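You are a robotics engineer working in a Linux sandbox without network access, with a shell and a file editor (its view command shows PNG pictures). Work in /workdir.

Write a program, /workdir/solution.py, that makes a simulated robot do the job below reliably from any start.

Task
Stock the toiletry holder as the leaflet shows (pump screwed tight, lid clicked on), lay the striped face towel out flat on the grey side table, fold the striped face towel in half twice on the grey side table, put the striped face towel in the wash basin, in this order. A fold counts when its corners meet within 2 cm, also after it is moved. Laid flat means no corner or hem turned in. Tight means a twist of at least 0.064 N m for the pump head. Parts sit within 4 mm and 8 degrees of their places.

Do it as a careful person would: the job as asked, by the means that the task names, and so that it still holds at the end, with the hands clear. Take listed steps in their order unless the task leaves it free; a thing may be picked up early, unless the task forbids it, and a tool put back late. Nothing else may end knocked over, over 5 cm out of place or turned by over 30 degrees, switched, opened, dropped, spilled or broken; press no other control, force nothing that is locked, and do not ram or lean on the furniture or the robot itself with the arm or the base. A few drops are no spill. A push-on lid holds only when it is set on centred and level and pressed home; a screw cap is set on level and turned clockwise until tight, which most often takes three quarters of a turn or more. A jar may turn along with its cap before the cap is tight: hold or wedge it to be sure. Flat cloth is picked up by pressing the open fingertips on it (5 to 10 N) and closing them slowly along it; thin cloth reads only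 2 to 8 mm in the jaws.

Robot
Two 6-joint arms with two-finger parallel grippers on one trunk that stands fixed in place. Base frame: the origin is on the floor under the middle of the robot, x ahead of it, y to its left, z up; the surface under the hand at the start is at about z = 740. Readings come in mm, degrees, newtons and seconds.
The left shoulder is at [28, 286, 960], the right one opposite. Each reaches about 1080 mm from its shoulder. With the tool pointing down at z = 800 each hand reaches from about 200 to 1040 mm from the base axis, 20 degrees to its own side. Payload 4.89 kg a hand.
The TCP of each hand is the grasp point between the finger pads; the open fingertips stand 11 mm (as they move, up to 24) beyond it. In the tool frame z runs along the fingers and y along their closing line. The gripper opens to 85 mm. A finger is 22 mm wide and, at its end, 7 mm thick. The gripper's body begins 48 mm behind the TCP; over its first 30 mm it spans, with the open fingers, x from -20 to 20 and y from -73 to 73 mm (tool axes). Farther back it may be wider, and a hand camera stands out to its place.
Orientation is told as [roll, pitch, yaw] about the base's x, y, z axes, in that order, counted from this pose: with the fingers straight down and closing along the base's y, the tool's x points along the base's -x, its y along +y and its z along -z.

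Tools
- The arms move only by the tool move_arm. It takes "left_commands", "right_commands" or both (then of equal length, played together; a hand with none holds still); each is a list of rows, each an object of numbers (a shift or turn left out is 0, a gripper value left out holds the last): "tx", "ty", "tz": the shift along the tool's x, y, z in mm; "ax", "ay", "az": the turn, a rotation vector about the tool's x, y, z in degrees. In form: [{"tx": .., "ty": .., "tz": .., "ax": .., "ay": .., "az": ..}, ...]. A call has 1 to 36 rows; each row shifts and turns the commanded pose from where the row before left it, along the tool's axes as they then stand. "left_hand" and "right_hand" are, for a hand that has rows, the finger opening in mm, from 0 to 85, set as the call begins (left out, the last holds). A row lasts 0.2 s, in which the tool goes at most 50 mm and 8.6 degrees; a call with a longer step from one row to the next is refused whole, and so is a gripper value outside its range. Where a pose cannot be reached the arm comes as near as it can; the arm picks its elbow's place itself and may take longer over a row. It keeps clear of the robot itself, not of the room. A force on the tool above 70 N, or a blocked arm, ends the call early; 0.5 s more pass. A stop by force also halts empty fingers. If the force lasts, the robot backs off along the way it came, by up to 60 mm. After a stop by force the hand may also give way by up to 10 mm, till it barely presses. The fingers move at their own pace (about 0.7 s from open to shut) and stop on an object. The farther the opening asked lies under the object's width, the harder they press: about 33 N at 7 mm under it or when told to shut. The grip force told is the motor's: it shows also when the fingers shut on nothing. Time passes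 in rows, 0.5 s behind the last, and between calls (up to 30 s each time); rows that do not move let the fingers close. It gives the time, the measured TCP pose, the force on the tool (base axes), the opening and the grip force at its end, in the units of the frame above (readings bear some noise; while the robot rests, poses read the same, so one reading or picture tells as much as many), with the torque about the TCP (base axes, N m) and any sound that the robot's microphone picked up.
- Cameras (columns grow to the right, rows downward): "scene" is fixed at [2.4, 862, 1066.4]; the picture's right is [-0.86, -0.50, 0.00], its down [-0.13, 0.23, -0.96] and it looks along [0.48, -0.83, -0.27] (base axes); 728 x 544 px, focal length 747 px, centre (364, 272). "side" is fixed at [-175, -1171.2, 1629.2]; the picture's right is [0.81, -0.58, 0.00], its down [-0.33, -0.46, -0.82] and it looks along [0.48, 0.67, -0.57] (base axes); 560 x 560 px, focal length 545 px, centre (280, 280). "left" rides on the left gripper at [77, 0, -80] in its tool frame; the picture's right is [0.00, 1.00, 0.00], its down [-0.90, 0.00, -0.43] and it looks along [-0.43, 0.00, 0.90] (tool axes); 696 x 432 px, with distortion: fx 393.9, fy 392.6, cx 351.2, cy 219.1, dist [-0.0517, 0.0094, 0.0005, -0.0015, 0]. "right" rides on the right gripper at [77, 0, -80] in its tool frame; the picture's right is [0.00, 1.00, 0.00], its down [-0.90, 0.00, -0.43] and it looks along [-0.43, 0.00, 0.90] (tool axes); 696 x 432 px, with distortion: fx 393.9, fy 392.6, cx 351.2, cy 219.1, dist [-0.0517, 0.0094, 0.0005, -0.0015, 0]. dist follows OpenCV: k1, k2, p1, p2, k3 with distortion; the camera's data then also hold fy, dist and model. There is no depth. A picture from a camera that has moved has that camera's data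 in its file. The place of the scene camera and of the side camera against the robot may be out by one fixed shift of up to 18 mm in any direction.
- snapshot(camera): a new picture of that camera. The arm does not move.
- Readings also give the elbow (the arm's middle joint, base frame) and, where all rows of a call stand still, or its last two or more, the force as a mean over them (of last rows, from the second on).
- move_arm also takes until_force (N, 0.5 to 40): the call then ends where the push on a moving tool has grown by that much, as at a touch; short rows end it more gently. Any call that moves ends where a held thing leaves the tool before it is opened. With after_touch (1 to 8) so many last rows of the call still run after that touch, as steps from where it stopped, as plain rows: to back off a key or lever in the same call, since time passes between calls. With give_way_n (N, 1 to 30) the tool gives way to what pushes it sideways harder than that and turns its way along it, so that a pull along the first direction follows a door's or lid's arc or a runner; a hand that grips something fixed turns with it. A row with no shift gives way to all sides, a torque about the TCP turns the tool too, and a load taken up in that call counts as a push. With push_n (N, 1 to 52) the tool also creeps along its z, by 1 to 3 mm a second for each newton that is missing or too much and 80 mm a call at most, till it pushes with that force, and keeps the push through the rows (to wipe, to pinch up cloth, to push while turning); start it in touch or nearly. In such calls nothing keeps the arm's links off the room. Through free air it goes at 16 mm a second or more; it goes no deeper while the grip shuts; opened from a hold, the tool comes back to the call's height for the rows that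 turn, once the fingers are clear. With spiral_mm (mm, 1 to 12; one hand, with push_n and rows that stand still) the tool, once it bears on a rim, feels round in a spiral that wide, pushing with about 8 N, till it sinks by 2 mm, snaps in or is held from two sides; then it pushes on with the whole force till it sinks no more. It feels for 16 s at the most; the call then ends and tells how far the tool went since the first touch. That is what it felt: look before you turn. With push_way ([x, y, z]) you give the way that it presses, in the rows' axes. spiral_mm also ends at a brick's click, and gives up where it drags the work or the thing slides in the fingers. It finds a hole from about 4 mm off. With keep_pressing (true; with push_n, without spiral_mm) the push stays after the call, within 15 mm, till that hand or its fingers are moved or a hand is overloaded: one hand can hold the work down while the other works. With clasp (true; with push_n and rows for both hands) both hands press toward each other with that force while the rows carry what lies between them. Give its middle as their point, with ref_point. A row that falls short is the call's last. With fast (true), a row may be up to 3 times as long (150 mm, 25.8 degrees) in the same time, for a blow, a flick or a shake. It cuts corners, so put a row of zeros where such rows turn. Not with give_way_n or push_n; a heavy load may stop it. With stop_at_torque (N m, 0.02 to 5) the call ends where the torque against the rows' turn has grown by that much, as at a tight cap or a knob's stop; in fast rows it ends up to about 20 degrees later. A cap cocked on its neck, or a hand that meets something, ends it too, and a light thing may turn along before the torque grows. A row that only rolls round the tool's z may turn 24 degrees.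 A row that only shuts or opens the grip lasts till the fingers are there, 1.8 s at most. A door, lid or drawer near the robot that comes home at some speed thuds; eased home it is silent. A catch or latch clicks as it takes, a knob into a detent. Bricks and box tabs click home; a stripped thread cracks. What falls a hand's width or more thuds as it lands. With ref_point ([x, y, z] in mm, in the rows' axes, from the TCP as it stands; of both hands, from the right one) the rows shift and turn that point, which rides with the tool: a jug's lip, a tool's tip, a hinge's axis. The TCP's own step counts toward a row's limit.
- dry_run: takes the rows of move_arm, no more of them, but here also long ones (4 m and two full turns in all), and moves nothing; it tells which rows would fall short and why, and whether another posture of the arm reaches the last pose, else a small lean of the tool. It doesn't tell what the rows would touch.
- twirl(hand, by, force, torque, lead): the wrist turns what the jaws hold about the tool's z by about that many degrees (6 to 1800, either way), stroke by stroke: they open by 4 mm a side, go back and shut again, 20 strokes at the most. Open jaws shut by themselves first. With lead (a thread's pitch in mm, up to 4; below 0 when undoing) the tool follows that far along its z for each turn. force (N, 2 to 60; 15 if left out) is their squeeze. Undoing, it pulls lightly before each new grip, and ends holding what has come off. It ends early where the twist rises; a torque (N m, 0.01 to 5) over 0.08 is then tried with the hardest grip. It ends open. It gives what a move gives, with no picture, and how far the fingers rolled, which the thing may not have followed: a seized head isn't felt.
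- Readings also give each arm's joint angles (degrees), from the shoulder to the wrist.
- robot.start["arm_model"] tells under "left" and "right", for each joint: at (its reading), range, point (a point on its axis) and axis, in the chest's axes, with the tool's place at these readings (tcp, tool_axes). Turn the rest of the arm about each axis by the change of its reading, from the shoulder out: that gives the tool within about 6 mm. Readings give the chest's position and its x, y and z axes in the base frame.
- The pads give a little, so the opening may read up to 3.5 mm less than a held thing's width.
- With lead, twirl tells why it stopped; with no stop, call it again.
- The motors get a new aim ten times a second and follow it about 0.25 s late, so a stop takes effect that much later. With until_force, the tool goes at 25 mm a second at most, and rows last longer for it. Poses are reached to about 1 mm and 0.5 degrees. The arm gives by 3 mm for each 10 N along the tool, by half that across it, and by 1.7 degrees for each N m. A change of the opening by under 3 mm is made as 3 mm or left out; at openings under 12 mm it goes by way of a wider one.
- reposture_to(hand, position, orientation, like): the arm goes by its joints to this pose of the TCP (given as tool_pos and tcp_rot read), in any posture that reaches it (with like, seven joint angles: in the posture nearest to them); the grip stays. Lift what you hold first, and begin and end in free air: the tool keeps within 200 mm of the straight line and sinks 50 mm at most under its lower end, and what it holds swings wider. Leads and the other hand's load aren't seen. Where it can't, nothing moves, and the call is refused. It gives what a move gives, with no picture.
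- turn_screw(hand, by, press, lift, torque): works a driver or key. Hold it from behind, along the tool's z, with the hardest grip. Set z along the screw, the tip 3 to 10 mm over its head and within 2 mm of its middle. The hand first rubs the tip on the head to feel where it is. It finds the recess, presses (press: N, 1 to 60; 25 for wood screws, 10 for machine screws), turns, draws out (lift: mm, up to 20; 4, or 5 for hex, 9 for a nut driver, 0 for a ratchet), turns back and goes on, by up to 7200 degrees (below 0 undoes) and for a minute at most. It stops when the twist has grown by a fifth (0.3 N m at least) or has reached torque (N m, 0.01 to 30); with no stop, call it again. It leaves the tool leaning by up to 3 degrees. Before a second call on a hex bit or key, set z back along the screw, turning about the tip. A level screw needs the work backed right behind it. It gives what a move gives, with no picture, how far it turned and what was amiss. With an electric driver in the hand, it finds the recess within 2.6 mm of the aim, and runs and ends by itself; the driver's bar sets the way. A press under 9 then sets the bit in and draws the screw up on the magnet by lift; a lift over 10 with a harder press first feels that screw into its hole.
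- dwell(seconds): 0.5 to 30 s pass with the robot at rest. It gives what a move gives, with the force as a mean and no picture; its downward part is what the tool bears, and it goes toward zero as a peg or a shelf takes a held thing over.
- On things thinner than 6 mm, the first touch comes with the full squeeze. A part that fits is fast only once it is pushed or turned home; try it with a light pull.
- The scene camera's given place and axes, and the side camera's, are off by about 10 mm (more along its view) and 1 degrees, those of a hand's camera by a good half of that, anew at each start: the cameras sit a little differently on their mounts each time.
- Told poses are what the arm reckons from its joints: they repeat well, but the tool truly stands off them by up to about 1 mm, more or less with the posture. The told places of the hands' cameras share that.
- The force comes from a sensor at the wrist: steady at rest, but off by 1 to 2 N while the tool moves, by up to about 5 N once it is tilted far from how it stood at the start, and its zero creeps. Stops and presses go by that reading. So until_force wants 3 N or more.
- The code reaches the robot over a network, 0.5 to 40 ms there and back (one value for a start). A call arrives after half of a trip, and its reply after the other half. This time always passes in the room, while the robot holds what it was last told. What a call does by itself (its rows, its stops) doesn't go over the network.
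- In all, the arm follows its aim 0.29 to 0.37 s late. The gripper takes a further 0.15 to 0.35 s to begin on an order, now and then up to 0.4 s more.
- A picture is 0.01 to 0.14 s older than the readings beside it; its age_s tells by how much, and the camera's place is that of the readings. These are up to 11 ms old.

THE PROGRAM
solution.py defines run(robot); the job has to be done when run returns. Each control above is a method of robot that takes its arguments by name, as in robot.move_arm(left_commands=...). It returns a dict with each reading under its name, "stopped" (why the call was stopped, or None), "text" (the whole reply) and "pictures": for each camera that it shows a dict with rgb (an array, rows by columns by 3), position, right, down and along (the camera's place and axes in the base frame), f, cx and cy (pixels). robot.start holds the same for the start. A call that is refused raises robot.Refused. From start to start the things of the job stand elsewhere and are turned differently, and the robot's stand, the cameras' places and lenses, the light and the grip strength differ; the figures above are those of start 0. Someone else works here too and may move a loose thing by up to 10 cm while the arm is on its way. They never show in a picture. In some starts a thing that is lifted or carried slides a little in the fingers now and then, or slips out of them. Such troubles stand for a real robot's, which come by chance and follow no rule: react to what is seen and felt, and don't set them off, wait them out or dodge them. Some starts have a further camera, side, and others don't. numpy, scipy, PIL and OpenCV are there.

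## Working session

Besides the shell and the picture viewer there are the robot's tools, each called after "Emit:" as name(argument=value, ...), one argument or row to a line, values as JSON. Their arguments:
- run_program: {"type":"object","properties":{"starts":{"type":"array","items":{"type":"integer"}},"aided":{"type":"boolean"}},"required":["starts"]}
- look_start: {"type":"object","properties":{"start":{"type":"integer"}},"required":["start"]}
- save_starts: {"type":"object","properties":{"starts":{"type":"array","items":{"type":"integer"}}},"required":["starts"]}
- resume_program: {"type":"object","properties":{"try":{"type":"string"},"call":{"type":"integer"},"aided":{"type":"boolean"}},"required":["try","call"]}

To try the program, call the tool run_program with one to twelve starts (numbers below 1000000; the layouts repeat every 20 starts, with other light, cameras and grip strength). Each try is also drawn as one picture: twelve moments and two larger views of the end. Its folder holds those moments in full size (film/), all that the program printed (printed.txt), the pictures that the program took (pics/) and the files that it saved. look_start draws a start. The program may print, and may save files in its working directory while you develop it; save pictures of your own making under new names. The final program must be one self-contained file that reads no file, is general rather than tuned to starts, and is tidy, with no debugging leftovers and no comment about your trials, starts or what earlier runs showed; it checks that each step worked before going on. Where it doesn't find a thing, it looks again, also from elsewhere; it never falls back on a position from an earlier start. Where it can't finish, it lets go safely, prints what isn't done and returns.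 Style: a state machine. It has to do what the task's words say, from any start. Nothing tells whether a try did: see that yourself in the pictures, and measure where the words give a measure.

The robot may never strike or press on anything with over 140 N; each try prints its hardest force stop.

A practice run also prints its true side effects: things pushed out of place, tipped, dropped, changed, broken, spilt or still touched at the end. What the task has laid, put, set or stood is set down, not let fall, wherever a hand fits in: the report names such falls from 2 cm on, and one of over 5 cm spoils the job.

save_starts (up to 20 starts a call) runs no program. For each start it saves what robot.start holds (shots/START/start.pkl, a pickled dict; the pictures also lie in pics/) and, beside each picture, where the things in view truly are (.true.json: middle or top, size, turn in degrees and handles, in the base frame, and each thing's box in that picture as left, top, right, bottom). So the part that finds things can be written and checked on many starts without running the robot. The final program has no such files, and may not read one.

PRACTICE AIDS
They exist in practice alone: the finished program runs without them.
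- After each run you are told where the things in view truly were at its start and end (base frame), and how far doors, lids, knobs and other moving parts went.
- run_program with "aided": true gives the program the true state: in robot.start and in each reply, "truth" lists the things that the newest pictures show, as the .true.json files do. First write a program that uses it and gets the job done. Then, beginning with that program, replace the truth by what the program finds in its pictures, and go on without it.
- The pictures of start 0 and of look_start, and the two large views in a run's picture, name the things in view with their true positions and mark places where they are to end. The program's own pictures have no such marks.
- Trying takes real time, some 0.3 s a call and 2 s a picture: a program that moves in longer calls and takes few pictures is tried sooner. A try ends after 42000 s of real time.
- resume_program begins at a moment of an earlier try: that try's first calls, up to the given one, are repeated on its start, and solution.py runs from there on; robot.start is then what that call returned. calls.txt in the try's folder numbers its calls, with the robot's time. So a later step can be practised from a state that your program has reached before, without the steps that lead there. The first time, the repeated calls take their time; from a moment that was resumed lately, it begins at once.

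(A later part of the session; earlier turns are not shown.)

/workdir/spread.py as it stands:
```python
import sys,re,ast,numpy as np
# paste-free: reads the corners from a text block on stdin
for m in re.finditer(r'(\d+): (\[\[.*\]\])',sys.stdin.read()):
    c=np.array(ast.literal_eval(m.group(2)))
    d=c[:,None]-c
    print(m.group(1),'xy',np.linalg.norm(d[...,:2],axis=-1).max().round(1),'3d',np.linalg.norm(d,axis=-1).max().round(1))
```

Emit:
run_program(
  starts=[104,105,106,107,108,109,110,111,112,113,118,121],
)

```text
start 104: the program ran to its end; ended at 1317 s after 786 calls; force stops 0; side effects: none; picture: runs/037_start104/film.png
truly, at the start (base frame, mm): toiletry holder middle [652.0, 243.0, 763.0], turned 85.0 degrees; body wash bottle middle [565.0, 426.0, 783.0], turned 87.0 degrees; soap dish middle [540.0, 195.0, 755.0], turned -90.0 degrees; guest soap middle [461.0, 386.0, 757.0], turned 12.0 degrees; sipping beaker middle [438.0, 190.0, 781.0], turned -90.0 degrees; pump head middle [517.0, 294.0, 764.0], turned -123.0 degrees; spout lid middle [421.0, 293.0, 761.0], turned 155.0 degrees; striped face towel middle [600.0, -91.0, 764.0], its own corners [[670.0, 15.0, 743.0], [599.0, -142.0, 742.0], [642.0, -201.0, 743.0], [509.0, 37.0, 746.0]], 28% lying open; grey side table top [710.0, -70.0, 740.0], turned -90.0 degrees; basin top [639.0, -430.0, 744.0], turned -85.0 degrees; pump stand middle [540.0, 281.0, 771.0], turned -90.0 degrees; toiletry board middle [560.0, 275.0, 743.0], turned -90.0 degrees; wash basin middle [639.0, -430.0, 765.0], turned -85.0 degrees; bed bath leaflet middle [909.0, -73.0, 873.0], turned -88.0 degrees; green school t-shirt middle [878.0, 294.0, 772.0], its own corners (two of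 the hem, then the upper outer ends) [[799.0, 290.0, 741.0], [871.0, 298.0, 741.0], [927.0, 196.0, 741.0], [823.0, 371.0, 741.0]], the middle of its top edge [962.0, 271.0, 745.0], 20% lying open
truly, at the end (base frame, mm): toiletry holder middle [654.0, 241.0, 764.0], turned 85.0 degrees; body wash bottle middle [649.0, 160.0, 795.0], turned -7.0 degrees; soap dish middle [654.0, 236.0, 764.0], turned -95.0 degrees; guest soap middle [656.0, 235.0, 778.0], turned -95.0 degrees; sipping beaker middle [662.0, 314.0, 791.0], turned -132.0 degrees; pump head middle [653.0, 157.0, 825.0], turned 50.0 degrees; spout lid middle [664.0, 313.0, 833.0], turned 150.0 degrees; striped face towel middle [640.0, -445.0, 756.0], its own corners [[536.0, -504.0, 757.0], [549.0, -510.0, 753.0], [548.0, -511.0, 747.0], [539.0, -507.0, 770.0]], 26% lying open; grey side table top [710.0, -70.0, 740.0], turned -90.0 degrees; basin top [643.0, -431.0, 744.0], turned -90.0 degrees; wash basin middle [643.0, -431.0, 765.0], turned -90.0 degrees; pump stand middle [540.0, 281.0, 771.0], turned -90.0 degrees
truly, parts that move: art kit box left back ear turns from 90 (shut) to 0 (open) degrees: 0 at the start, 0 to 0 on the way, 0 at the end; art kit box left side turns from 90 (shut) to 0 (open) degrees: 0 at the start, 0 to 0 on the way, 0 at the end; art kit box left lid wing turns from 90 (shut) to 0 (open) degrees: 0 at the start, 0 to 0 on the way, 0 at the end
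spread: the fingers did not catch the cloth
The job is done.

start 105: the program ran to its end; ended at 595 s after 395 calls; force stops 0; side effects: none; picture: runs/037_start105/film.png
truly, at the start (base frame, mm): toiletry holder middle [614.0, 356.0, 763.0], turned 101.0 degrees; body wash bottle middle [505.0, 463.0, 787.0], turned -63.0 degrees; soap dish middle [490.0, 295.0, 755.0], turned -90.0 degrees; guest soap middle [426.0, 485.0, 757.0], turned 171.0 degrees; sipping beaker middle [388.0, 290.0, 781.0], turned -90.0 degrees; pump head middle [484.0, 381.0, 785.0], turned -90.0 degrees; spout lid middle [402.0, 372.0, 761.0], turned -90.0 degrees; striped face towel middle [544.0, 32.0, 765.0], its own corners [[618.0, 129.0, 743.0], [541.0, -15.0, 742.0], [577.0, -83.0, 743.0], [463.0, 169.0, 746.0]], 28% lying open; grey side table top [660.0, 30.0, 740.0], turned -90.0 degrees; basin top [512.0, -315.0, 744.0], turned -79.0 degrees; wash basin middle [512.0, -315.0, 765.0], turned -79.0 degrees; pump stand middle [490.0, 381.0, 771.0], turned -90.0 degrees; green school t-shirt middle [828.0, 394.0, 772.0], its own corners (two of the hem, then the upper outer ends) [[749.0, 390.0, 741.0], [821.0, 398.0, 741.0], [877.0, 296.0, 741.0], [773.0, 471.0, 741.0]], the middle of its top edge [912.0, 371.0, 745.0], 20% lying open; toiletry board middle [510.0, 375.0, 743.0], turned -90.0 degrees; bed bath leaflet middle [890.0, 25.0, 873.0], turned -92.0 degrees; spiral notebook middle [845.0, 700.0, 783.0], turned -180.0 degrees
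truly, at the end (base frame, mm): toiletry holder middle [614.0, 356.0, 763.0], turned 101.0 degrees; body wash bottle middle [629.0, 278.0, 796.0], turned -82.0 degrees; soap dish middle [615.0, 351.0, 764.0], turned -79.0 degrees; guest soap middle [617.0, 350.0, 778.0], turned 101.0 degrees; sipping beaker middle [600.0, 430.0, 790.0], turned -122.0 degrees; pump head middle [625.0, 279.0, 826.0], turned -111.0 degrees; spout lid middle [600.0, 430.0, 832.0], turned -95.0 degrees; striped face towel middle [507.0, -327.0, 757.0], its own corners [[415.0, -392.0, 752.0], [410.0, -387.0, 756.0], [414.0, -390.0, 763.0], [429.0, -388.0, 747.0]], 26% lying open; grey side table top [660.0, 30.0, 740.0], turned -90.0 degrees; basin top [520.0, -316.0, 744.0], turned -90.0 degrees; wash basin middle [520.0, -316.0, 765.0], turned -90.0 degrees; pump stand middle [490.0, 381.0, 771.0], turned -90.0 degrees; toiletry board middle [510.0, 375.0, 743.0], turned -90.0 degrees
The job is done.

start 106: the program ran to its end; ended at 572 s after 371 calls; force stops 0; side effects: none; picture: runs/037_start106/film.png
truly, at the start (base frame, mm): toiletry holder middle [610.0, 375.0, 763.0], turned -90.0 degrees; body wash bottle middle [490.0, 455.0, 787.0], turned -90.0 degrees; soap dish middle [490.0, 295.0, 755.0], turned -90.0 degrees; guest soap middle [395.0, 455.0, 757.0], turned -90.0 degrees; sipping beaker middle [388.0, 290.0, 781.0], turned -90.0 degrees; pump head middle [438.0, 391.0, 758.0], turned -67.0 degrees; spout lid middle [347.0, 369.0, 761.0], turned -123.0 degrees; striped face towel middle [536.0, 31.0, 765.0], its own corners [[600.0, 140.0, 743.0], [533.0, -19.0, 742.0], [579.0, -79.0, 743.0], [452.0, 164.0, 746.0]], 28% lying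 open; grey side table top [660.0, 30.0, 740.0], turned -90.0 degrees; basin top [508.0, -313.0, 744.0], turned -90.0 degrees; pump stand middle [490.0, 381.0, 771.0], turned -90.0 degrees; toiletry board middle [510.0, 375.0, 743.0], turned -90.0 degrees; wash basin middle [508.0, -313.0, 765.0], turned -90.0 degrees; bed bath leaflet middle [862.0, 46.0, 873.0], turned -82.0 degrees; green school t-shirt middle [828.0, 394.0, 772.0], its own corners (two of the hem, then the upper outer ends) [[749.0, 390.0, 741.0], [821.0, 398.0, 741.0], [877.0, 296.0, 741.0], [773.0, 471.0, 741.0]], the middle of its top edge [912.0, 371.0, 745.0], 20% lying open; spiral notebook middle [845.0, 700.0, 783.0], turned -180.0 degrees
truly, at the end (base frame, mm): toiletry holder middle [610.0, 376.0, 763.0], turned -91.0 degrees; body wash bottle middle [610.0, 456.0, 796.0], turned 179.0 degrees; soap dish middle [609.0, 380.0, 764.0], turned 90.0 degrees; guest soap middle [609.0, 381.0, 778.0], turned -90.0 degrees; sipping beaker middle [609.0, 303.0, 790.0], turned -135.0 degrees; pump head middle [609.0, 460.0, 826.0], turned -165.0 degrees; spout lid middle [609.0, 303.0, 832.0], turned -142.0 degrees; striped face towel middle [499.0, -315.0, 756.0], its own corners [[402.0, -384.0, 752.0], [404.0, -383.0, 758.0], [407.0, -384.0, 766.0], [413.0, -382.0, 747.0]], 26% lying open; grey side table top [660.0, 30.0, 740.0], turned -90.0 degrees; basin top [509.0, -313.0, 744.0], turned -90.0 degrees; wash basin middle [509.0, -313.0, 765.0], turned -90.0 degrees; pump stand middle [490.0, 381.0, 771.0], turned -90.0 degrees; toiletry board middle [510.0, 375.0, 743.0], turned -90.0 degrees
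truly, parts that move: art kit box inner wall turns from 90 (shut) to 0 (open) degrees: -0 at the start, -0 to -0 on the way, -0 at the end; art kit box wall top turns from 90 (shut) to 0 (open) degrees: -0 at the start, -0 to -0 on the way, -0 at the end; art kit box front wall turns from 90 (shut) to 0 (open) degrees: -0 at the start, -0 to -0 on the way, -0 at the end; art kit box back wall turns from 90 (shut) to 0 (open) degrees: -0 at the start, -0 to -0 on the way, -0 at the end
The job is done.

start 107: the program ran to its end; ended at 555 s after 348 calls; force stops 0; side effects: none; picture: runs/037_start107/film.png
truly, at the start (base frame, mm): toiletry holder middle [603.0, 314.0, 762.0], turned 83.0 degrees; body wash bottle middle [478.0, 372.0, 787.0], turned -170.0 degrees; soap dish middle [490.0, 195.0, 755.0], turned -90.0 degrees; guest soap middle [378.0, 392.0, 757.0], turned -84.0 degrees; sipping beaker middle [337.0, 178.0, 779.0], turned 29.0 degrees; pump head middle [464.0, 285.0, 765.0], turned 145.0 degrees; spout lid middle [402.0, 275.0, 761.0], turned -176.0 degrees; striped face towel middle [532.0, -88.0, 765.0], its own corners [[589.0, 22.0, 743.0], [528.0, -136.0, 742.0], [576.0, -199.0, 743.0], [443.0, 38.0, 746.0]], 28% lying open; grey side table top [660.0, -70.0, 740.0], turned -90.0 degrees; basin top [563.0, -417.0, 744.0], turned -95.0 degrees; wash basin middle [563.0, -417.0, 765.0], turned -95.0 degrees; green school t-shirt middle [828.0, 294.0, 772.0], its own corners (two of the hem, then the upper outer ends) [[749.0, 290.0, 741.0], [821.0, 298.0, 741.0], [877.0, 196.0, 741.0], [773.0, 371.0, 741.0]], the middle of its top edge [912.0, 271.0, 745.0], 20% lying open; pump stand middle [490.0, 281.0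, 771.0], turned -90.0 degrees; toiletry board middle [510.0, 275.0, 743.0], turned -90.0 degrees; bed bath leaflet middle [879.0, -57.0, 873.0], turned -89.0 degrees; spiral notebook middle [845.0, 600.0, 783.0], turned -180.0 degrees
truly, at the end (base frame, mm): toiletry holder middle [604.0, 314.0, 762.0], turned 83.0 degrees; body wash bottle middle [594.0, 235.0, 796.0], turned 171.0 degrees; soap dish middle [603.0, 309.0, 763.0], turned -97.0 degrees; guest soap middle [604.0, 310.0, 777.0], turned 83.0 degrees; sipping beaker middle [612.0, 388.0, 787.0], turned 9.0 degrees; pump head middle [594.0, 240.0, 826.0], turned -171.0 degrees; spout lid middle [613.0, 389.0, 829.0], turned -170.0 degrees; striped face towel middle [537.0, -424.0, 757.0], its own corners [[448.0, -492.0, 754.0], [443.0, -486.0, 758.0], [445.0, -486.0, 765.0], [441.0, -494.0, 749.0]], 26% lying open; grey side table top [660.0, -70.0, 740.0], turned -90.0 degrees; basin top [556.0, -417.0, 744.0], turned -90.0 degrees; wash basin middle [556.0, -417.0, 765.0], turned -90.0 degrees; pump stand middle [490.0, 281.0, 771.0], turned -90.0 degrees; toiletry board middle [510.0, 275.0, 743.0], turned -90.0 degrees
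take: the hand was stopped: stopped in row 7 (left hand): the held thing left the tool; the commanded pose is now the measured one
The job is done.

start 108: the program ran to its end; ended at 523 s after 344 calls; force stops 0; side effects: none; picture: runs/037_start108/film.png
truly, at the start (base frame, mm): toiletry holder middle [613.0, 282.0, 763.0], turned -88.0 degrees; body wash bottle middle [517.0, 375.0, 787.0], turned 35.0 degrees; soap dish middle [495.0, 198.0, 755.0], turned -88.0 degrees; guest soap middle [401.0, 383.0, 757.0], turned 13.0 degrees; sipping beaker middle [396.0, 145.0, 779.0], turned 19.0 degrees; pump head middle [526.0, 290.0, 758.0], turned 113.0 degrees; spout lid middle [393.0, 274.0, 761.0], turned -88.0 degrees; striped face towel middle [541.0, -73.0, 765.0], its own corners [[612.0, 32.0, 743.0], [535.0, -119.0, 742.0], [580.0, -183.0, 743.0], [452.0, 58.0, 746.0]], 27% lying open; grey side table top [660.0, -70.0, 740.0], turned -90.0 degrees; basin top [525.0, -393.0, 744.0], turned -80.0 degrees; pump stand middle [493.0, 284.0, 771.0], turned -88.0 degrees; toiletry board middle [513.0, 279.0, 743.0], turned -88.0 degrees; green school t-shirt middle [828.0, 294.0, 772.0], its own corners (two of the hem, then the upper outer ends) [[749.0, 290.0, 741.0], [821.0, 298.0, 741.0], [877.0, 196.0, 741.0], [773.0, 371.0, 741.0]], the middle of its top edge [912.0, 271.0, 745.0], 20% lying open; wash basin middle [525.0, -393.0, 765.0], turned -80.0 degrees; spiral notebook middle [845.0, 600.0, 783.0], turned -180.0 degrees
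truly, at the end (base frame, mm): toiletry holder middle [609.0, 282.0, 763.0], turned -90.0 degrees; body wash bottle middle [609.0, 362.0, 796.0], turned -2.0 degrees; soap dish middle [610.0, 286.0, 764.0], turned -89.0 degrees; guest soap middle [609.0, 286.0, 778.0], turned 91.0 degrees; sipping beaker middle [611.0, 207.0, 790.0], turned -4.0 degrees; pump head middle [610.0, 365.0, 826.0], turned 166.0 degrees; spout lid middle [611.0, 207.0, 832.0], turned -89.0 degrees; striped face towel middle [521.0, -398.0, 756.0], its own corners [[429.0, -465.0, 753.0], [423.0, -468.0, 758.0], [427.0, -471.0, 765.0], [438.0, -463.0, 747.0]], 27% lying open; grey side table top [660.0, -70.0, 740.0], turned -90.0 degrees; basin top [533.0, -394.0, 744.0], turned -90.0 degrees; wash basin middle [533.0, -394.0, 765.0], turned -90.0 degrees; pump stand middle [492.0, 284.0, 771.0], turned -88.0 degrees; toiletry board middle [513.0, 279.0, 743.0], turned -88.0 degrees
spread: the fingers did not catch the cloth
The job is done.

start 109: the program ran to its end; ended at 572 s after 371 calls; force stops 0; side effects: none; picture: runs/037_start109/film.png
truly, at the start (base frame, mm): toiletry holder middle [639.0, 381.0, 763.0], turned -88.0 degrees; body wash bottle middle [468.0, 482.0, 787.0], turned -178.0 degrees; soap dish middle [522.0, 296.0, 755.0], turned -88.0 degrees; guest soap middle [379.0, 463.0, 757.0], turned 21.0 degrees; sipping beaker middle [383.0, 289.0, 781.0], turned 29.0 degrees; pump head middle [552.0, 361.0, 760.0], turned -22.0 degrees; spout lid middle [419.0, 370.0, 761.0], turned -88.0 degrees; striped face towel middle [563.0, -5.0, 765.0], its own corners [[621.0, 105.0, 743.0], [559.0, -53.0, 742.0], [606.0, -117.0,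 743.0], [475.0, 127.0, 746.0]], 28% lying open; grey side table top [660.0, 30.0, 740.0], turned -90.0 degrees; basin top [565.0, -317.0, 744.0], turned -85.0 degrees; pump stand middle [519.0, 381.0, 771.0], turned -88.0 degrees; toiletry board middle [539.0, 376.0, 743.0], turned -88.0 degrees; wash basin middle [565.0, -317.0, 765.0], turned -85.0 degrees; bed bath leaflet middle [845.0, 36.0, 873.0], turned -85.0 degrees
truly, at the end (base frame, mm): toiletry holder middle [639.0, 381.0, 763.0], turned -88.0 degrees; body wash bottle middle [636.0, 461.0, 796.0], turned 90.0 degrees; soap dish middle [639.0, 387.0, 764.0], turned -87.0 degrees; guest soap middle [638.0, 385.0, 778.0], turned 93.0 degrees; sipping beaker middle [643.0, 307.0, 790.0], turned -24.0 degrees; pump head middle [639.0, 459.0, 826.0], turned 66.0 degrees; spout lid middle [643.0, 307.0, 832.0], turned -133.0 degrees; striped face towel middle [566.0, -327.0, 756.0], its own corners [[470.0, -394.0, 753.0], [463.0, -390.0, 759.0], [475.0, -391.0, 768.0], [479.0, -393.0, 748.0]], 26% lying open; grey side table top [660.0, 30.0, 740.0], turned -90.0 degrees; basin top [570.0, -317.0, 744.0], turned -90.0 degrees; wash basin middle [570.0, -317.0, 765.0], turned -90.0 degrees; pump stand middle [519.0, 382.0, 771.0], turned -88.0 degrees; toiletry board middle [539.0, 377.0, 743.0], turned -88.0 degrees
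bring: the hand was stopped: stopped in row 6 (left hand): the held thing left the tool; the commanded pose is now the measured one
take: the hand was stopped: stopped in row 5 (left hand): the held thing left the tool; the commanded pose is now the measured one
The job is done.

start 110: the program ran to its end; ended at 605 s after 391 calls; force stops 0; side effects: none; picture: runs/037_start110/film.png
truly, at the start (base frame, mm): toiletry holder middle [621.0, 374.0, 763.0], turned -91.0 degrees; body wash bottle middle [503.0, 456.0, 787.0], turned -91.0 degrees; soap dish middle [500.0, 296.0, 755.0], turned -91.0 degrees; guest soap middle [379.0, 482.0, 757.0], turned -31.0 degrees; sipping beaker middle [398.0, 293.0, 781.0], turned -91.0 degrees; pump head middle [496.0, 382.0, 785.0], turned -91.0 degrees; spout lid middle [401.0, 377.0, 761.0], turned -91.0 degrees; striped face towel middle [572.0, 49.0, 765.0], its own corners [[649.0, 150.0, 743.0], [577.0, 1.0, 742.0], [601.0, -61.0, 743.0], [505.0, 197.0, 746.0]], 28% lying open; grey side table top [660.0, 30.0, 740.0], turned -90.0 degrees; basin top [553.0, -306.0, 744.0], turned -95.0 degrees; pump stand middle [501.0, 382.0, 771.0], turned -91.0 degrees; green school t-shirt middle [828.0, 394.0, 772.0], its own corners (two of the hem, then the upper outer ends) [[749.0, 390.0, 741.0], [821.0, 398.0, 741.0], [877.0, 296.0, 741.0], [773.0, 471.0, 741.0]], the middle of its top edge [912.0, 371.0, 745.0], 20% lying open; toiletry board middle [521.0, 376.0, 743.0], turned -91.0 degrees; bed bath leaflet middle [855.0, 39.0, 873.0], turned -96.0 degrees; wash basin middle [553.0, -306.0, 765.0], turned -95.0 degrees; spiral notebook middle [845.0, 700.0, 783.0], turned -180.0 degrees
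truly, at the end (base frame, mm): toiletry holder middle [621.0, 374.0, 763.0], turned -92.0 degrees; body wash bottle middle [624.0, 454.0, 796.0], turned -94.0 degrees; soap dish middle [621.0, 379.0, 764.0], turned -92.0 degrees; guest soap middle [621.0, 379.0, 778.0], turned -92.0 degrees; sipping beaker middle [619.0, 301.0, 790.0], turned -146.0 degrees; pump head middle [620.0, 454.0, 826.0], turned -93.0 degrees; spout lid middle [619.0, 301.0, 832.0], turned -109.0 degrees; striped face towel middle [540.0, -309.0, 756.0], its own corners [[449.0, -378.0, 752.0], [441.0, -376.0, 757.0], [446.0, -379.0, 763.0], [462.0, -375.0, 747.0]], 26% lying open; grey side table top [660.0, 30.0, 740.0], turned -90.0 degrees; basin top [548.0, -305.0, 744.0], turned -90.0 degrees; wash basin middle [548.0, -305.0, 765.0], turned -90.0 degrees; pump stand middle [502.0, 382.0, 771.0], turned -91.0 degrees; toiletry board middle [522.0, 376.0, 743.0], turned -91.0 degrees
take: the lid is not where it was
The job is done.

start 111: the program ran to its end; ended at 565 s after 381 calls; force stops 0; side effects: none; picture: runs/037_start111/film.png
truly, at the start (base frame, mm): toiletry holder middle [539.0, 253.0, 762.0], turned 76.0 degrees; body wash bottle middle [426.0, 420.0, 787.0], turned 72.0 degrees; soap dish middle [386.0, 249.0, 755.0], turned -92.0 degrees; guest soap middle [266.0, 419.0, 757.0], turned 142.0 degrees; sipping beaker middle [534.0, 433.0, 781.0], turned 37.0 degrees; pump head middle [417.0, 313.0, 758.0], turned -48.0 degrees; spout lid middle [318.0, 324.0, 761.0], turned 167.0 degrees; striped face towel middle [466.0, -34.0, 765.0], its own corners [[530.0, 79.0, 743.0], [462.0, -80.0, 742.0], [507.0, -146.0, 743.0],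 [373.0, 92.0, 746.0]], 28% lying open; grey side table top [560.0, -20.0, 740.0], turned -90.0 degrees; basin top [405.0, -347.0, 744.0], turned -91.0 degrees; pump stand middle [388.0, 335.0, 771.0], turned -92.0 degrees; toiletry board middle [408.0, 328.0, 743.0], turned -92.0 degrees; green school t-shirt middle [728.0, 344.0, 772.0], its own corners (two of the hem, then the upper outer ends) [[649.0, 340.0, 741.0], [721.0, 348.0, 741.0], [777.0, 246.0, 741.0], [673.0, 421.0, 741.0]], the middle of its top edge [812.0, 321.0, 745.0], 20% lying open; bed bath leaflet middle [773.0, -10.0, 873.0], turned -93.0 degrees; wash basin middle [405.0, -347.0, 765.0], turned -91.0 degrees; spiral notebook middle [745.0, 650.0, 783.0], turned -180.0 degrees
truly, at the end (base frame, mm): toiletry holder middle [548.0, 254.0, 762.0], turned 70.0 degrees; body wash bottle middle [521.0, 177.0, 793.0], turned -20.0 degrees; soap dish middle [546.0, 249.0, 762.0], turned -110.0 degrees; guest soap middle [546.0, 250.0, 776.0], turned -110.0 degrees; sipping beaker middle [573.0, 322.0, 789.0], turned 17.0 degrees; pump head middle [523.0, 180.0, 823.0], turned 159.0 degrees; spout lid middle [573.0, 321.0, 831.0], turned 165.0 degrees; striped face towel middle [426.0, -358.0, 756.0], its own corners [[326.0, -415.0, 753.0], [322.0, -416.0, 758.0], [327.0, -418.0, 764.0], [331.0, -414.0, 747.0]], 25% lying open; grey side table top [560.0, -20.0, 740.0], turned -90.0 degrees; basin top [403.0, -347.0, 744.0], turned -90.0 degrees; wash basin middle [403.0, -347.0, 765.0], turned -90.0 degrees; pump stand middle [388.0, 335.0, 771.0], turned -92.0 degrees; toiletry board middle [408.0, 328.0, 743.0], turned -92.0 degrees
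truly, parts that move: art kit box left side turns from 90 (shut) to 0 (open) degrees: 0 at the start, 0 to 0 on the way, 0 at the end
The job is done.

start 112: the program ran to its end; ended at 653 s after 429 calls; force stops 0; side effects: none; picture: runs/037_start112/film.png
truly, at the start (base frame, mm): toiletry holder middle [571.0, 325.0, 763.0], turned -91.0 degrees; body wash bottle middle [489.0, 439.0, 787.0], turned 81.0 degrees; soap dish middle [450.0, 247.0, 755.0], turned -91.0 degrees; guest soap middle [357.0, 408.0, 757.0], turned -91.0 degrees; sipping beaker middle [348.0, 243.0, 781.0], turned -91.0 degrees; pump head middle [442.0, 298.0, 764.0], turned -162.0 degrees; spout lid middle [351.0, 327.0, 761.0], turned -91.0 degrees; striped face towel middle [504.0, -15.0, 764.0], its own corners [[574.0, 92.0, 743.0], [497.0, -60.0, 742.0], [531.0, -130.0, 743.0], [420.0, 105.0, 746.0]], 27% lying open; grey side table top [610.0, -20.0, 740.0], turned -90.0 degrees; basin top [523.0, -365.0, 744.0], turned -92.0 degrees; pump stand middle [451.0, 333.0, 771.0], turned -91.0 degrees; toiletry board middle [471.0, 326.0, 743.0], turned -91.0 degrees; green school t-shirt middle [778.0, 344.0, 772.0], its own corners (two of the hem, then the upper outer ends) [[699.0, 340.0, 741.0], [771.0, 348.0, 741.0], [827.0, 246.0, 741.0], [723.0, 421.0, 741.0]], the middle of its top edge [862.0, 321.0, 745.0], 20% lying open; bed bath leaflet middle [791.0, -10.0, 873.0], turned -95.0 degrees; wash basin middle [523.0, -365.0, 765.0], turned -92.0 degrees
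truly, at the end (base frame, mm): toiletry holder middle [571.0, 325.0, 763.0], turned -91.0 degrees; body wash bottle middle [572.0, 405.0, 796.0], turned -3.0 degrees; soap dish middle [572.0, 330.0, 764.0], turned 90.0 degrees; guest soap middle [572.0, 329.0, 778.0], turned -90.0 degrees; sipping beaker middle [571.0, 250.0, 790.0], turned -146.0 degrees; pump head middle [569.0, 405.0, 826.0], turned -96.0 degrees; spout lid middle [571.0, 250.0, 832.0], turned -99.0 degrees; striped face towel middle [505.0, -374.0, 757.0], its own corners [[412.0, -439.0, 751.0], [407.0, -433.0, 757.0], [414.0, -437.0, 766.0], [419.0, -438.0, 747.0]], 26% lying open; grey side table top [610.0, -20.0, 740.0], turned -90.0 degrees; basin top [522.0, -365.0, 744.0], turned -90.0 degrees; wash basin middle [522.0, -365.0, 765.0], turned -90.0 degrees; pump stand middle [451.0, 332.0, 771.0], turned -91.0 degrees; toiletry board middle [471.0, 326.0, 743.0], turned -91.0 degrees
seat: the hand was stopped: out of reach
The job is done.

start 113: the program ran to its end; ended at 566 s after 357 calls; force stops 0; side effects: none; picture: runs/037_start113/film.png
truly, at the start (base frame, mm): toiletry holder middle [560.0, 325.0, 763.0], turned -90.0 degrees; body wash bottle middle [471.0, 473.0, 785.0], turned 151.0 degrees; soap dish middle [440.0, 245.0, 755.0], turned -90.0 degrees; guest soap middle [349.0, 443.0, 757.0], turned 76.0 degrees; sipping beaker middle [329.0, 221.0, 781.0], turned 31.0 degrees; pump head middle [409.0, 298.0, 758.0], turned -103.0 degrees; spout lid middle [340.0, 324.0, 761.0], turned -90.0 degrees; striped face towel middle [473.0, -53.0, 764.0], its own corners [[536.0, 54.0, 743.0], [471.0, -98.0, 742.0], [516.0, -160.0, 743.0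], [382.0, 72.0, 746.0]], 28% lying open; grey side table top [610.0, -20.0, 740.0], turned -90.0 degrees; basin top [516.0, -360.0, 744.0], turned -100.0 degrees; pump stand middle [440.0, 331.0, 771.0], turned -90.0 degrees; bed bath leaflet middle [813.0, -27.0, 873.0], turned -87.0 degrees; toiletry board middle [460.0, 325.0, 743.0], turned -90.0 degrees; wash basin middle [516.0, -360.0, 765.0], turned -100.0 degrees; green school t-shirt middle [778.0, 344.0, 772.0], its own corners (two of the hem, then the upper outer ends) [[699.0, 340.0, 741.0], [771.0, 348.0, 741.0], [827.0, 246.0, 741.0], [723.0, 421.0, 741.0]], the middle of its top edge [862.0, 321.0, 745.0], 20% lying open
truly, at the end (base frame, mm): toiletry holder middle [558.0, 325.0, 763.0], turned -90.0 degrees; body wash bottle middle [558.0, 405.0, 796.0], turned 89.0 degrees; soap dish middle [559.0, 330.0, 764.0], turned -90.0 degrees; guest soap middle [559.0, 331.0, 778.0], turned 91.0 degrees; sipping beaker middle [560.0, 251.0, 790.0], turned -8.0 degrees; pump head middle [556.0, 409.0, 826.0], turned -161.0 degrees; spout lid middle [560.0, 251.0, 832.0], turned -108.0 degrees; striped face towel middle [489.0, -368.0, 757.0], its own corners [[400.0, -438.0, 761.0], [399.0, -434.0, 769.0], [403.0, -434.0, 779.0], [401.0, -439.0, 755.0]], 26% lying open; grey side table top [610.0, -20.0, 740.0], turned -90.0 degrees; basin top [509.0, -360.0, 744.0], turned -90.0 degrees; wash basin middle [509.0, -360.0, 765.0], turned -90.0 degrees; pump stand middle [440.0, 331.0, 771.0], turned -90.0 degrees; toiletry board middle [460.0, 325.0, 743.0], turned -90.0 degrees
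The job is done.

start 118: the program ran to its end; ended at 670 s after 418 calls; force stops 0; side effects: none; picture: runs/037_start118/film.png
truly, at the start (base frame, mm): toiletry holder middle [522.0, 301.0, 763.0], turned 93.0 degrees; body wash bottle middle [375.0, 364.0, 787.0], turned 101.0 degrees; soap dish middle [390.0, 195.0, 755.0], turned -90.0 degrees; guest soap middle [242.0, 393.0, 755.0], turned 176.0 degrees; sipping beaker middle [257.0, 175.0, 781.0], turned -40.0 degrees; pump head middle [437.0, 276.0, 758.0], turned -35.0 degrees; spout lid middle [262.0, 273.0, 761.0], turned 89.0 degrees; striped face towel middle [471.0, -70.0, 765.0], its own corners [[541.0, 36.0, 743.0], [467.0, -120.0, 742.0], [504.0, -184.0, 743.0], [387.0, 60.0, 746.0]], 28% lying open; grey side table top [560.0, -70.0, 740.0], turned -90.0 degrees; basin top [426.0, -418.0, 744.0], turned -98.0 degrees; bed bath leaflet middle [749.0, -47.0, 873.0], turned -86.0 degrees; pump stand middle [390.0, 281.0, 771.0], turned -90.0 degrees; toiletry board middle [410.0, 275.0, 743.0], turned -90.0 degrees; green school t-shirt middle [728.0, 295.0, 772.0], its own corners (two of the hem, then the upper outer ends) [[649.0, 290.0, 741.0], [721.0, 298.0, 741.0], [777.0, 196.0, 741.0], [673.0, 372.0, 741.0]], the middle of its top edge [812.0, 272.0, 745.0], 20% lying open; wash basin middle [426.0, -418.0, 765.0], turned -98.0 degrees
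truly, at the end (base frame, mm): toiletry holder middle [522.0, 301.0, 763.0], turned 93.0 degrees; body wash bottle middle [526.0, 221.0, 796.0], turned 91.0 degrees; soap dish middle [522.0, 297.0, 764.0], turned 93.0 degrees; guest soap middle [522.0, 298.0, 778.0], turned -87.0 degrees; sipping beaker middle [518.0, 375.0, 790.0], turned -61.0 degrees; pump head middle [529.0, 219.0, 826.0], turned 47.0 degrees; spout lid middle [518.0, 375.0, 832.0], turned 101.0 degrees; striped face towel middle [423.0, -420.0, 756.0], its own corners [[323.0, -486.0, 754.0], [325.0, -485.0, 760.0], [335.0, -492.0, 766.0], [332.0, -483.0, 747.0]], 27% lying open; grey side table top [560.0, -70.0, 740.0], turned -90.0 degrees; basin top [421.0, -416.0, 744.0], turned -90.0 degrees; wash basin middle [421.0, -416.0, 765.0], turned -90.0 degrees; pump stand middle [390.0, 281.0, 771.0], turned -90.0 degrees; toiletry board middle [410.0, 275.0, 743.0], turned -90.0 degrees
seat: the pump does not go into its seat
take: the hand was stopped: stopped in row 4 (left hand): the held thing left the tool; the commanded pose is now the measured one
The job is done.

start 121: the program ran to its end; ended at 583 s after 380 calls; force stops 0; side effects: none; picture: runs/037_start121/film.png
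truly, at the start (base frame, mm): toiletry holder middle [510.0, 225.0, 763.0], turned -90.0 degrees; body wash bottle middle [370.0, 323.0, 787.0], turned 42.0 degrees; soap dish middle [390.0, 145.0, 755.0], turned -90.0 degrees; guest soap middle [287.0, 339.0, 757.0], turned -54.0 degrees; sipping beaker middle [260.0, 106.0, 781.0], turned 82.0 degrees; pump head middle [415.0, 254.0, 764.0], turned 8.0 degrees; spout lid middle [290.0, 224.0, 761.0], turned -90.0 degrees; striped face towel middle [466.0, -134.0, 765.0], its own corners [[530.0, -21.0, 743.0], [462.0, -179.0, 742.0], [507.0, -246.0, 743.0], [373.0, -8.0, 746.0]], 28% lying open; grey side table top [560.0, -120.0, 740.0], turned -90.0 degrees; basin top [471.0, -450.0, 744.0], turned -84.0 degrees; bed bath leaflet middle [784.0, -130.0, 873.0], turned -87.0 degrees; green school t-shirt middle [728.0, 245.0, 772.0], its own corners (two of the hem, then the upper outer ends) [[649.0, 240.0, 741.0], [721.0, 248.0, 741.0], [777.0, 146.0, 741.0], [673.0, 322.0, 741.0]], the middle of its top edge [812.0, 222.0, 745.0], 20% lying open; wash basin middle [471.0, -450.0, 765.0], turned -84.0 degrees; pump stand middle [390.0, 231.0, 771.0], turned -90.0 degrees; toiletry board middle [410.0, 225.0, 743.0], turned -90.0 degrees
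truly, at the end (base frame, mm): toiletry holder middle [511.0, 226.0, 763.0], turned -90.0 degrees; body wash bottle middle [511.0, 306.0, 796.0], turned -3.0 degrees; soap dish middle [511.0, 232.0, 764.0], turned -90.0 degrees; guest soap middle [512.0, 231.0, 778.0], turned 90.0 degrees; sipping beaker middle [510.0, 152.0, 790.0], turned 56.0 degrees; pump head middle [507.0, 306.0, 826.0], turned -80.0 degrees; spout lid middle [510.0, 152.0, 832.0], turned -92.0 degrees; striped face towel middle [458.0, -455.0, 757.0], its own corners [[373.0, -524.0, 753.0], [369.0, -521.0, 758.0], [372.0, -524.0, 764.0], [375.0, -528.0, 748.0]], 27% lying open; grey side table top [560.0, -120.0, 740.0], turned -90.0 degrees; basin top [478.0, -450.0, 744.0], turned -90.0 degrees; wash basin middle [478.0, -450.0, 765.0], turned -90.0 degrees; pump stand middle [391.0, 231.0, 771.0], turned -92.0 degrees
truly, parts that move: art kit box inner wall turns from 90 (shut) to 0 (open) degrees: -0 at the start, -0 to -0 on the way, -0 at the end; art kit box wall top turns from 90 (shut) to 0 (open) degrees: -0 at the start, -0 to -0 on the way, -0 at the end; art kit box front wall turns from 90 (shut) to 0 (open) degrees: -0 at the start, -0 to -0 on the way, -0 at the end; art kit box lid flap turns from 90 (shut) to 0 (open) degrees: 0 at the start, 0 to 0 on the way, 0 at the end; art kit box back wall turns from 90 (shut) to 0 (open) degrees: -0 at the start, -0 to -0 on the way, -0 at the end
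The job is done.
```

```bash
cd /workdir && python spread.py <<'E'
104: [[536.0, -504.0, 757.0], [549.0, -510.0, 753.0], [548.0, -511.0, 747.0], [539.0, -507.0, 770.0]]
105: [[415.0, -392.0, 752.0], [410.0, -387.0, 756.0], [414.0, -390.0, 763.0], [429.0, -388.0, 747.0]]
106: [[402.0, -384.0, 752.0], [404.0, -383.0, 758.0], [407.0, -384.0, 766.0], [413.0, -382.0, 747.0]]
107: [[448.0, -492.0, 754.0], [443.0, -486.0, 758.0], [445.0, -486.0, 765.0], [441.0, -494.0, 749.0]]
108: [[429.0, -465.0, 753.0], [423.0, -468.0, 758.0], [427.0, -471.0, 765.0], [438.0, -463.0, 747.0]]
109: [[470.0, -394.0, 753.0], [463.0, -390.0, 759.0], [475.0, -391.0, 768.0], [479.0, -393.0, 748.0]]
110: [[449.0, -378.0, 752.0], [441.0, -376.0, 757.0], [446.0, -379.0, 763.0], [462.0, -375.0, 747.0]]
111: [[326.0, -415.0, 753.0], [322.0, -416.0, 758.0], [327.0, -418.0, 764.0], [331.0, -414.0, 747.0]]
112: [[412.0, -439.0, 751.0], [407.0, -433.0, 757.0], [414.0, -437.0, 766.0], [419.0, -438.0, 747.0]]
113: [[400.0, -438.0, 761.0], [399.0, -434.0, 769.0], [403.0, -434.0, 779.0], [401.0, -439.0, 755.0]]
118: [[323.0, -486.0, 754.0], [325.0, -485.0, 760.0], [335.0, -492.0, 766.0], [332.0, -483.0, 747.0]]
121: [[373.0, -524.0, 753.0], [369.0, -521.0, 758.0], [372.0, -524.0, 764.0], [375.0, -528.0, 748.0]]
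E
export OMP_NUM_THREADS=1 OPENBLAS_NUM_THREADS=1; python t65.py 037; cat f2h.py
```

```text
104 xy 14.3 3d 25.0
105 xy 19.0 3d 22.0
106 xy 11.2 3d 20.0
107 xy 8.9 3d 18.3
108 xy 15.8 3d 22.6
109 xy 16.3 3d 20.5
110 xy 21.0 3d 23.3
111 xy 9.2 3d 17.9
112 xy 13.0 3d 19.7
113 xy 5.4 3d 24.6
118 xy 13.4 3d 21.2
121 xy 9.2 3d 16.8
import json,sys,re,numpy as np
from scipy.spatial.transform import Rotation
def tips(r,h):
    R=Rotation.from_euler('xyz',r[h+'_tcp_rot'],degrees=True).as_matrix();return np.array(r[h+'_tool_pos'])-24.5*R[:,2]
def C(d):
    t=[t for t in d['reply'].get('truth',[]) if t['name']=='striped face towel'];return np.array(t[0]['own_corners']) if t else None
np.set_printoptions(suppress=True,precision=0,linewidth=200)Traceback (most recent call last):
  File "/workdir/t65.py", line 14, in <module>
    c0=at(S[k][1]);order=[np.argmax(c0[:,:2]@w) for w in((-1,1),(1,1),(1,-1),(-1,-1))]
                                    ~~^^^^^^
TypeError: 'NoneType' object is not subscriptable
```

```bash
cd /workdir
grep -l '>> finish' runs/*/notes.txt | sed 's/_start.*//' | uniq -c; for f in $(grep -l '>> finish' runs/03[0-3]*/notes.txt | tail -14); do echo $f; grep -E '>> (fold_short|pinched|hanging|down|stow)' $f | tail -5 | cut -c1-170; done
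```

```text
      9 runs/027
     12 runs/030
runs/030_start61/notes.txt
  >> fold_short w 30.1 mid [311  51 751] -tip [-69  28 -88] | [-4  1  1] [ 5  6 -2] [ 0 -5 -8] [ 0 -1  8] spread 12 16
  >> pinched    w 9.3 mid [322  47 768] -tip [-5  5 18] | [-2 -3 -2] [ 4  5 -4] [ -2  -7 -12] [-2  5 20] spread 13 34
  >> hanging    w 8.4 mid [ 407   -5 1060] -tip [-1  3 20] | [-2 -3 -2] [ 3  6 -5] [ -4  -5 -12] [ 2  3 20] spread 13 34
  >> down       w 8.4 mid [ 567 -394  781] -tip [ 4  0 19] | [-2  2 -3] [ 5 -8 -5] [ -2   4 -12] [-1  1 20] spread 14 32
  >> stow       w 40.3 mid [ 584 -374  754] -tip [  22   20 -123] | [6 1 2] [ 2 -7 -2] [-10   3  -8] [2 3 8] spread 17 20
runs/030_start62/notes.txt
  >> fold_short w 29.6 mid [351 148 752] -tip [-63  37 -86] | [-1  2 -3] [4 5 2] [ 1 -3  9] [-4 -3 -8] spread 11 18
  >> pinched    w 10.4 mid [362 134 766] -tip [ 2 10 18] | [ 2  1 -8] [4 5 0] [-6 -5 20] [  0  -2 -11] spread 13 32
  >> hanging    w 10.0 mid [ 425   56 1058] -tip [ 4  7 18] | [ 1  2 -9] [4 5 1] [-3 -8 19] [ -3   0 -11] spread 15 31
  >> down       w 10.0 mid [ 402 -446  778] -tip [-6  5 18] | [-2  0 -8] [-4  4  1] [ 4  0 19] [  0  -4 -11] spread 9 31
  >> stow       w 40.0 mid [ 377 -463  762] -tip [ -30  -13 -116] | [ 2 -7 -6] [-8  7  3] [ 3 -1 13] [  4   0 -11] spread 17 24
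runs/030_start63/notes.txt
  >> fold_short w 30.1 mid [419  29 754] -tip [-65  33 -85] | [ 2  5 -3] [ 1 -4  3] [-1 -7  8] [-2  5 -8] spread 12 20
  >> pinched    w 11.2 mid [424  16 773] -tip [-5  5 24] | [1 4 2] [-3 -2  4] [-5 -6  8] [  8   6 -15] spread 18 29
  >> hanging    w 10.5 mid [ 486  -64 1064] -tip [-1  1 25] | [0 3 2] [-2 -3  4] [-4 -8  8] [  6   7 -14] spread 17 28
  >> down       w 10.1 mid [ 428 -481  786] -tip [-1 -1 25] | [-2  0  2] [ 2 -2  4] [ 6 -1  7] [ -6   4 -14] spread 12 24
  >> stow       w 40.2 mid [ 411 -494  759] -tip [ -18  -16 -120] | [-2  2 -3] [1 2 3] [ 2 -2  8] [-1 -2 -8] spread 5 16
runs/030_start65/notes.txt
  >> fold_short w 30.0 mid [425 180 752] -tip [-65  34 -86] | [ 2  4 -4] [ 0 -1  2] [ 1 -5  8] [-3  1 -8] spread 9 18
  >> pinched    w 11.7 mid [435 166 765] -tip [-3  7 17] | [ 5  4 -7] [ 1  2 -1] [-9 -6 18] [  2   0 -10] spread 17 31
  >> hanging    w 10.9 mid [ 498   89 1059] -tip [ 0  3 19] | [ 4  5 -8] [ 1  2 -2] [-6 -9 19] [  1   2 -10] spread 17 32
  >> down       w 10.5 mid [ 435 -371  779] -tip [-3  0 19] | [-4  4 -7] [-2  2 -2] [ 8 -6 20] [ -1   0 -10] spread 16 32
  >> stow       w 40.6 mid [ 412 -392  757] -tip [ -27  -21 -121] | [ 1 -2 -4] [1 4 3] [4 2 9] [-7 -4 -8] spread 13 21
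runs/030_start67/notes.txt
  >> fold_short w 29.9 mid [422 100 753] -tip [-62  40 -85] | [-2  1 -4] [6 5 3] [ 0 -6  9] [-4 -1 -9] spread 13 19
  >> pinched    w 9.6 mid [430  84 776] -tip [ 1 10 27] | [-1  2 -2] [ 3  6 10] [-5 -6 10] [  4   0 -18] spread 14 30
  >> hanging    w 9.3 mid [ 492    3 1068] -tip [ 5  5 28] | [-1  2 -1] [ 4  3 11] [-4 -8  9] [  1   3 -19] spread 14 30
  >> down       w 8.4 mid [ 642 -364  786] -tip [ 6 -4 27] | [ 3 -1  0] [ 4 -5 10] [-10   8   9] [  3  -2 -18] spread 19 32
  >> stow       w 40.3 mid [ 663 -350  758] -tip [  28   10 -120] | [ 0  0 -3] [10 -3  3] [-3  9 10] [ -8  -5 -10] spread 18 25
runs/030_start68/notes.txt
  >> fold_short w 29.5 mid [427 105 752] -tip [-67  31 -87] | [ 2  0 -3] [1 7 2] [2 2 8] [ -4 -10  -8] spread 18 21
  >> pinched    w 8.5 mid [437  94 767] -tip [-8  1 19] | [ 1  1 -5] [4 5 0] [ 0  2 16] [ -5  -7 -12] spread 15 30
  >> hanging    w 8.0 mid [ 504   20 1060] -tip [-5 -2 20] | [ 0  2 -4] [4 5 0] [ 2 -1 16] [ -7  -5 -12] spread 15 30
  >> down       w 8.0 mid [ 452 -455  781] -tip [ 2 -7 20] | [ 0 -1 -5] [-4  5  0] [ 0  5 17] [  4  -8 -11] spread 16 31
  >> stow       w 40.0 mid [ 434 -470  755] -tip [ -17  -23 -123] | [ 3  0 -2] [-9  4  2] [-5  0  8] [11 -4 -8] spread 22 24
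runs/030_start69/notes.txt
  >> fold_short w 29.6 mid [409 191 752] -tip [-64  34 -86] | [ 1  2 -3] [1 2 3] [ 0 -3  9] [-1  0 -8] spread 5 17
  >> pinched    w 10.4 mid [420 178 770] -tip [-4  6 22] | [ 3  2 -2] [1 2 2] [-5 -4 16] [  2   0 -14] spread 11 31
  >> hanging    w 9.6 mid [ 483   99 1064] -tip [-1  2 24] | [ 2  3 -3] [1 2 2] [-3 -8 15] [  0   2 -15] spread 12 32
  >> down       w 9.6 mid [ 656 -265  782] -tip [ 2  1 23] | [ 4 -5 -2] [ 2 -1  2] [-10   7  16] [  4  -2 -14] spread 18 34
  >> stow       w 40.4 mid [ 676 -246  755] -tip [  23   19 -124] | [ 1 -3 -2] [ 4 -1  3] [-1  7  7] [-3 -2 -8] spread 10 18
runs/030_start72/notes.txt
  >> fold_short w 29.6 mid [358 152 752] -tip [-65  36 -87] | [ 2  1 -3] [0 6 2] [ 0 -2  8] [-2 -5 -8] spread 11 16
  >> pinched    w 9.9 mid [367 140 766] -tip [-6  4 18] | [ 2  2 -3] [2 4 1] [-5 -3 18] [  0  -3 -15] spread 10 33
  >> hanging    w 8.7 mid [ 429   63 1060] -tip [-3  0 19] | [ 2  3 -4] [2 3 1] [-3 -6 17] [ -2   0 -15] spread 10 33
  >> down       w 8.7 mid [ 605 -306  779] -tip [ 1  3 19] | [ 4 -4 -4] [ 4 -4  1] [-8  6 18] [  1   2 -14] spread 16 34
  >> stow       w 40.0 mid [ 622 -290  754] -tip [  18   19 -124] | [-2 -5 -1] [8 1 1] [2 6 8] [-8 -3 -7] spread 17 20
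runs/030_start73/notes.txt
  >> fold_short w 29.9 mid [364 161 750] -tip [-64  33 -87] | [ 1 -3 -8] [-2 -5  8] [-2  3  2] [ 4  6 -2] spread 13 17
  >> pinched    w 9.9 mid [375 150 763] -tip [-3  6 14] | [  2  -2 -13] [-12  -5  23] [ 2  1 -3] [ 7  5 -7] spread 21 39
  >> hanging    w 9.1 mid [ 440   76 1056] -tip [-1  3 16] | [  1   0 -14] [-8 -8 23] [ 1  2 -2] [ 6  6 -7] spread 21 39
  >> down       w 9.1 mid [ 426 -419  777] -tip [-3 -1 16] | [  0   0 -14] [ 5 -6 24] [ 0  0 -2] [-5  7 -7] spread 16 39
  >> stow       w 40.0 mid [ 411 -437  754] -tip [ -17  -22 -125] | [ 6  5 -6] [ 0 -5  8] [-3 -3  0] [-4  3 -2] spread 12 19
runs/030_start74/notes.txt
  >> pinched    w 11.2 mid [473 148 772] -tip [-3  7 23] | [2 4 0] [-2  2 10] [-4 -6 12] [  5   0 -22] spread 12 37
  >> hanging    w 10.4 mid [ 540   72 1064] -tip [ 1  3 24] | [2 4 0] [ 0  0 10] [-2 -8 12] [  2   4 -22] spread 14 37
  >> down       w 10.4 mid [ 432 -378  783] -tip [-4  2 25] | [-4  2  1] [-1  0 11] [ 6 -2 12] [ -2  -1 -23] spread 11 36
  >> stow       w 40.5 mid [ 410 -397  757] -tip [ -25  -16 -118] | [ 1  0 -3] [-4  7  3] [ 3  0 10] [  0  -6 -10] spread 14 21
  >> down (504,10,3) (495,115,2) (473,101,3) (620,-82,16) spread 235 0.25
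runs/030_start76/notes.txt
  >> fold_short w 30.0 mid [314 206 752] -tip [-64  36 -86] | [-1 -1 -2] [4 2 3] [ 2 -1  8] [-4 -1 -8] spread 9 17
  >> pinched    w 10.3 mid [324 192 768] -tip [ 2 10 19] | [  2   0 -10] [2 4 2] [-6 -3 20] [  0  -1 -12] spread 11 33
  >> hanging    w 10.1 mid [ 386  114 1060] -tip [ 6  7 20] | [ 1  2 -9] [3 4 3] [-2 -7 20] [ -1   1 -13] spread 12 34
  >> down       w 9.6 mid [ 495 -387  781] -tip [-8  6 20] | [  0  -1 -10] [-5  4  3] [ 4  0 19] [  1  -3 -13] spread 10 32
  >> stow       w 40.3 mid [ 475 -407  756] -tip [ -28  -13 -123] | [ 3 -3 -3] [-4  6  3] [-4  1  9] [ 5 -3 -8] spread 13 20
runs/030_start77/notes.txt
  >> fold_short w 29.7 mid [418 154 751] -tip [-64  36 -87] | [ 1  2 -3] [3 8 3] [ 0 -3  9] [-4 -6 -8] spread 16 19
  >> pinched    w 8.8 mid [430 144 766] -tip [-8  2 17] | [ 1  2 -2] [4 5 0] [ 0  0 16] [ -5  -6 -14] spread 14 30
  >> hanging    w 8.4 mid [ 493   67 1058] -tip [-5 -1 18] | [ 0  2 -2] [4 5 0] [ 2 -2 16] [ -7  -4 -14] spread 14 30
  >> down       w 8.4 mid [ 680 -316  779] -tip [-2  5 18] | [ 2 -2 -3] [ 4 -4  0] [-4  2 15] [ -2   4 -13] spread 11 28
  >> stow       w 40.5 mid [ 696 -298  756] -tip [  17   24 -123] | [ 3 -1 -3] [ 9 -4  4] [-6  4  7] [-6  0 -9] spread 17 20
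```

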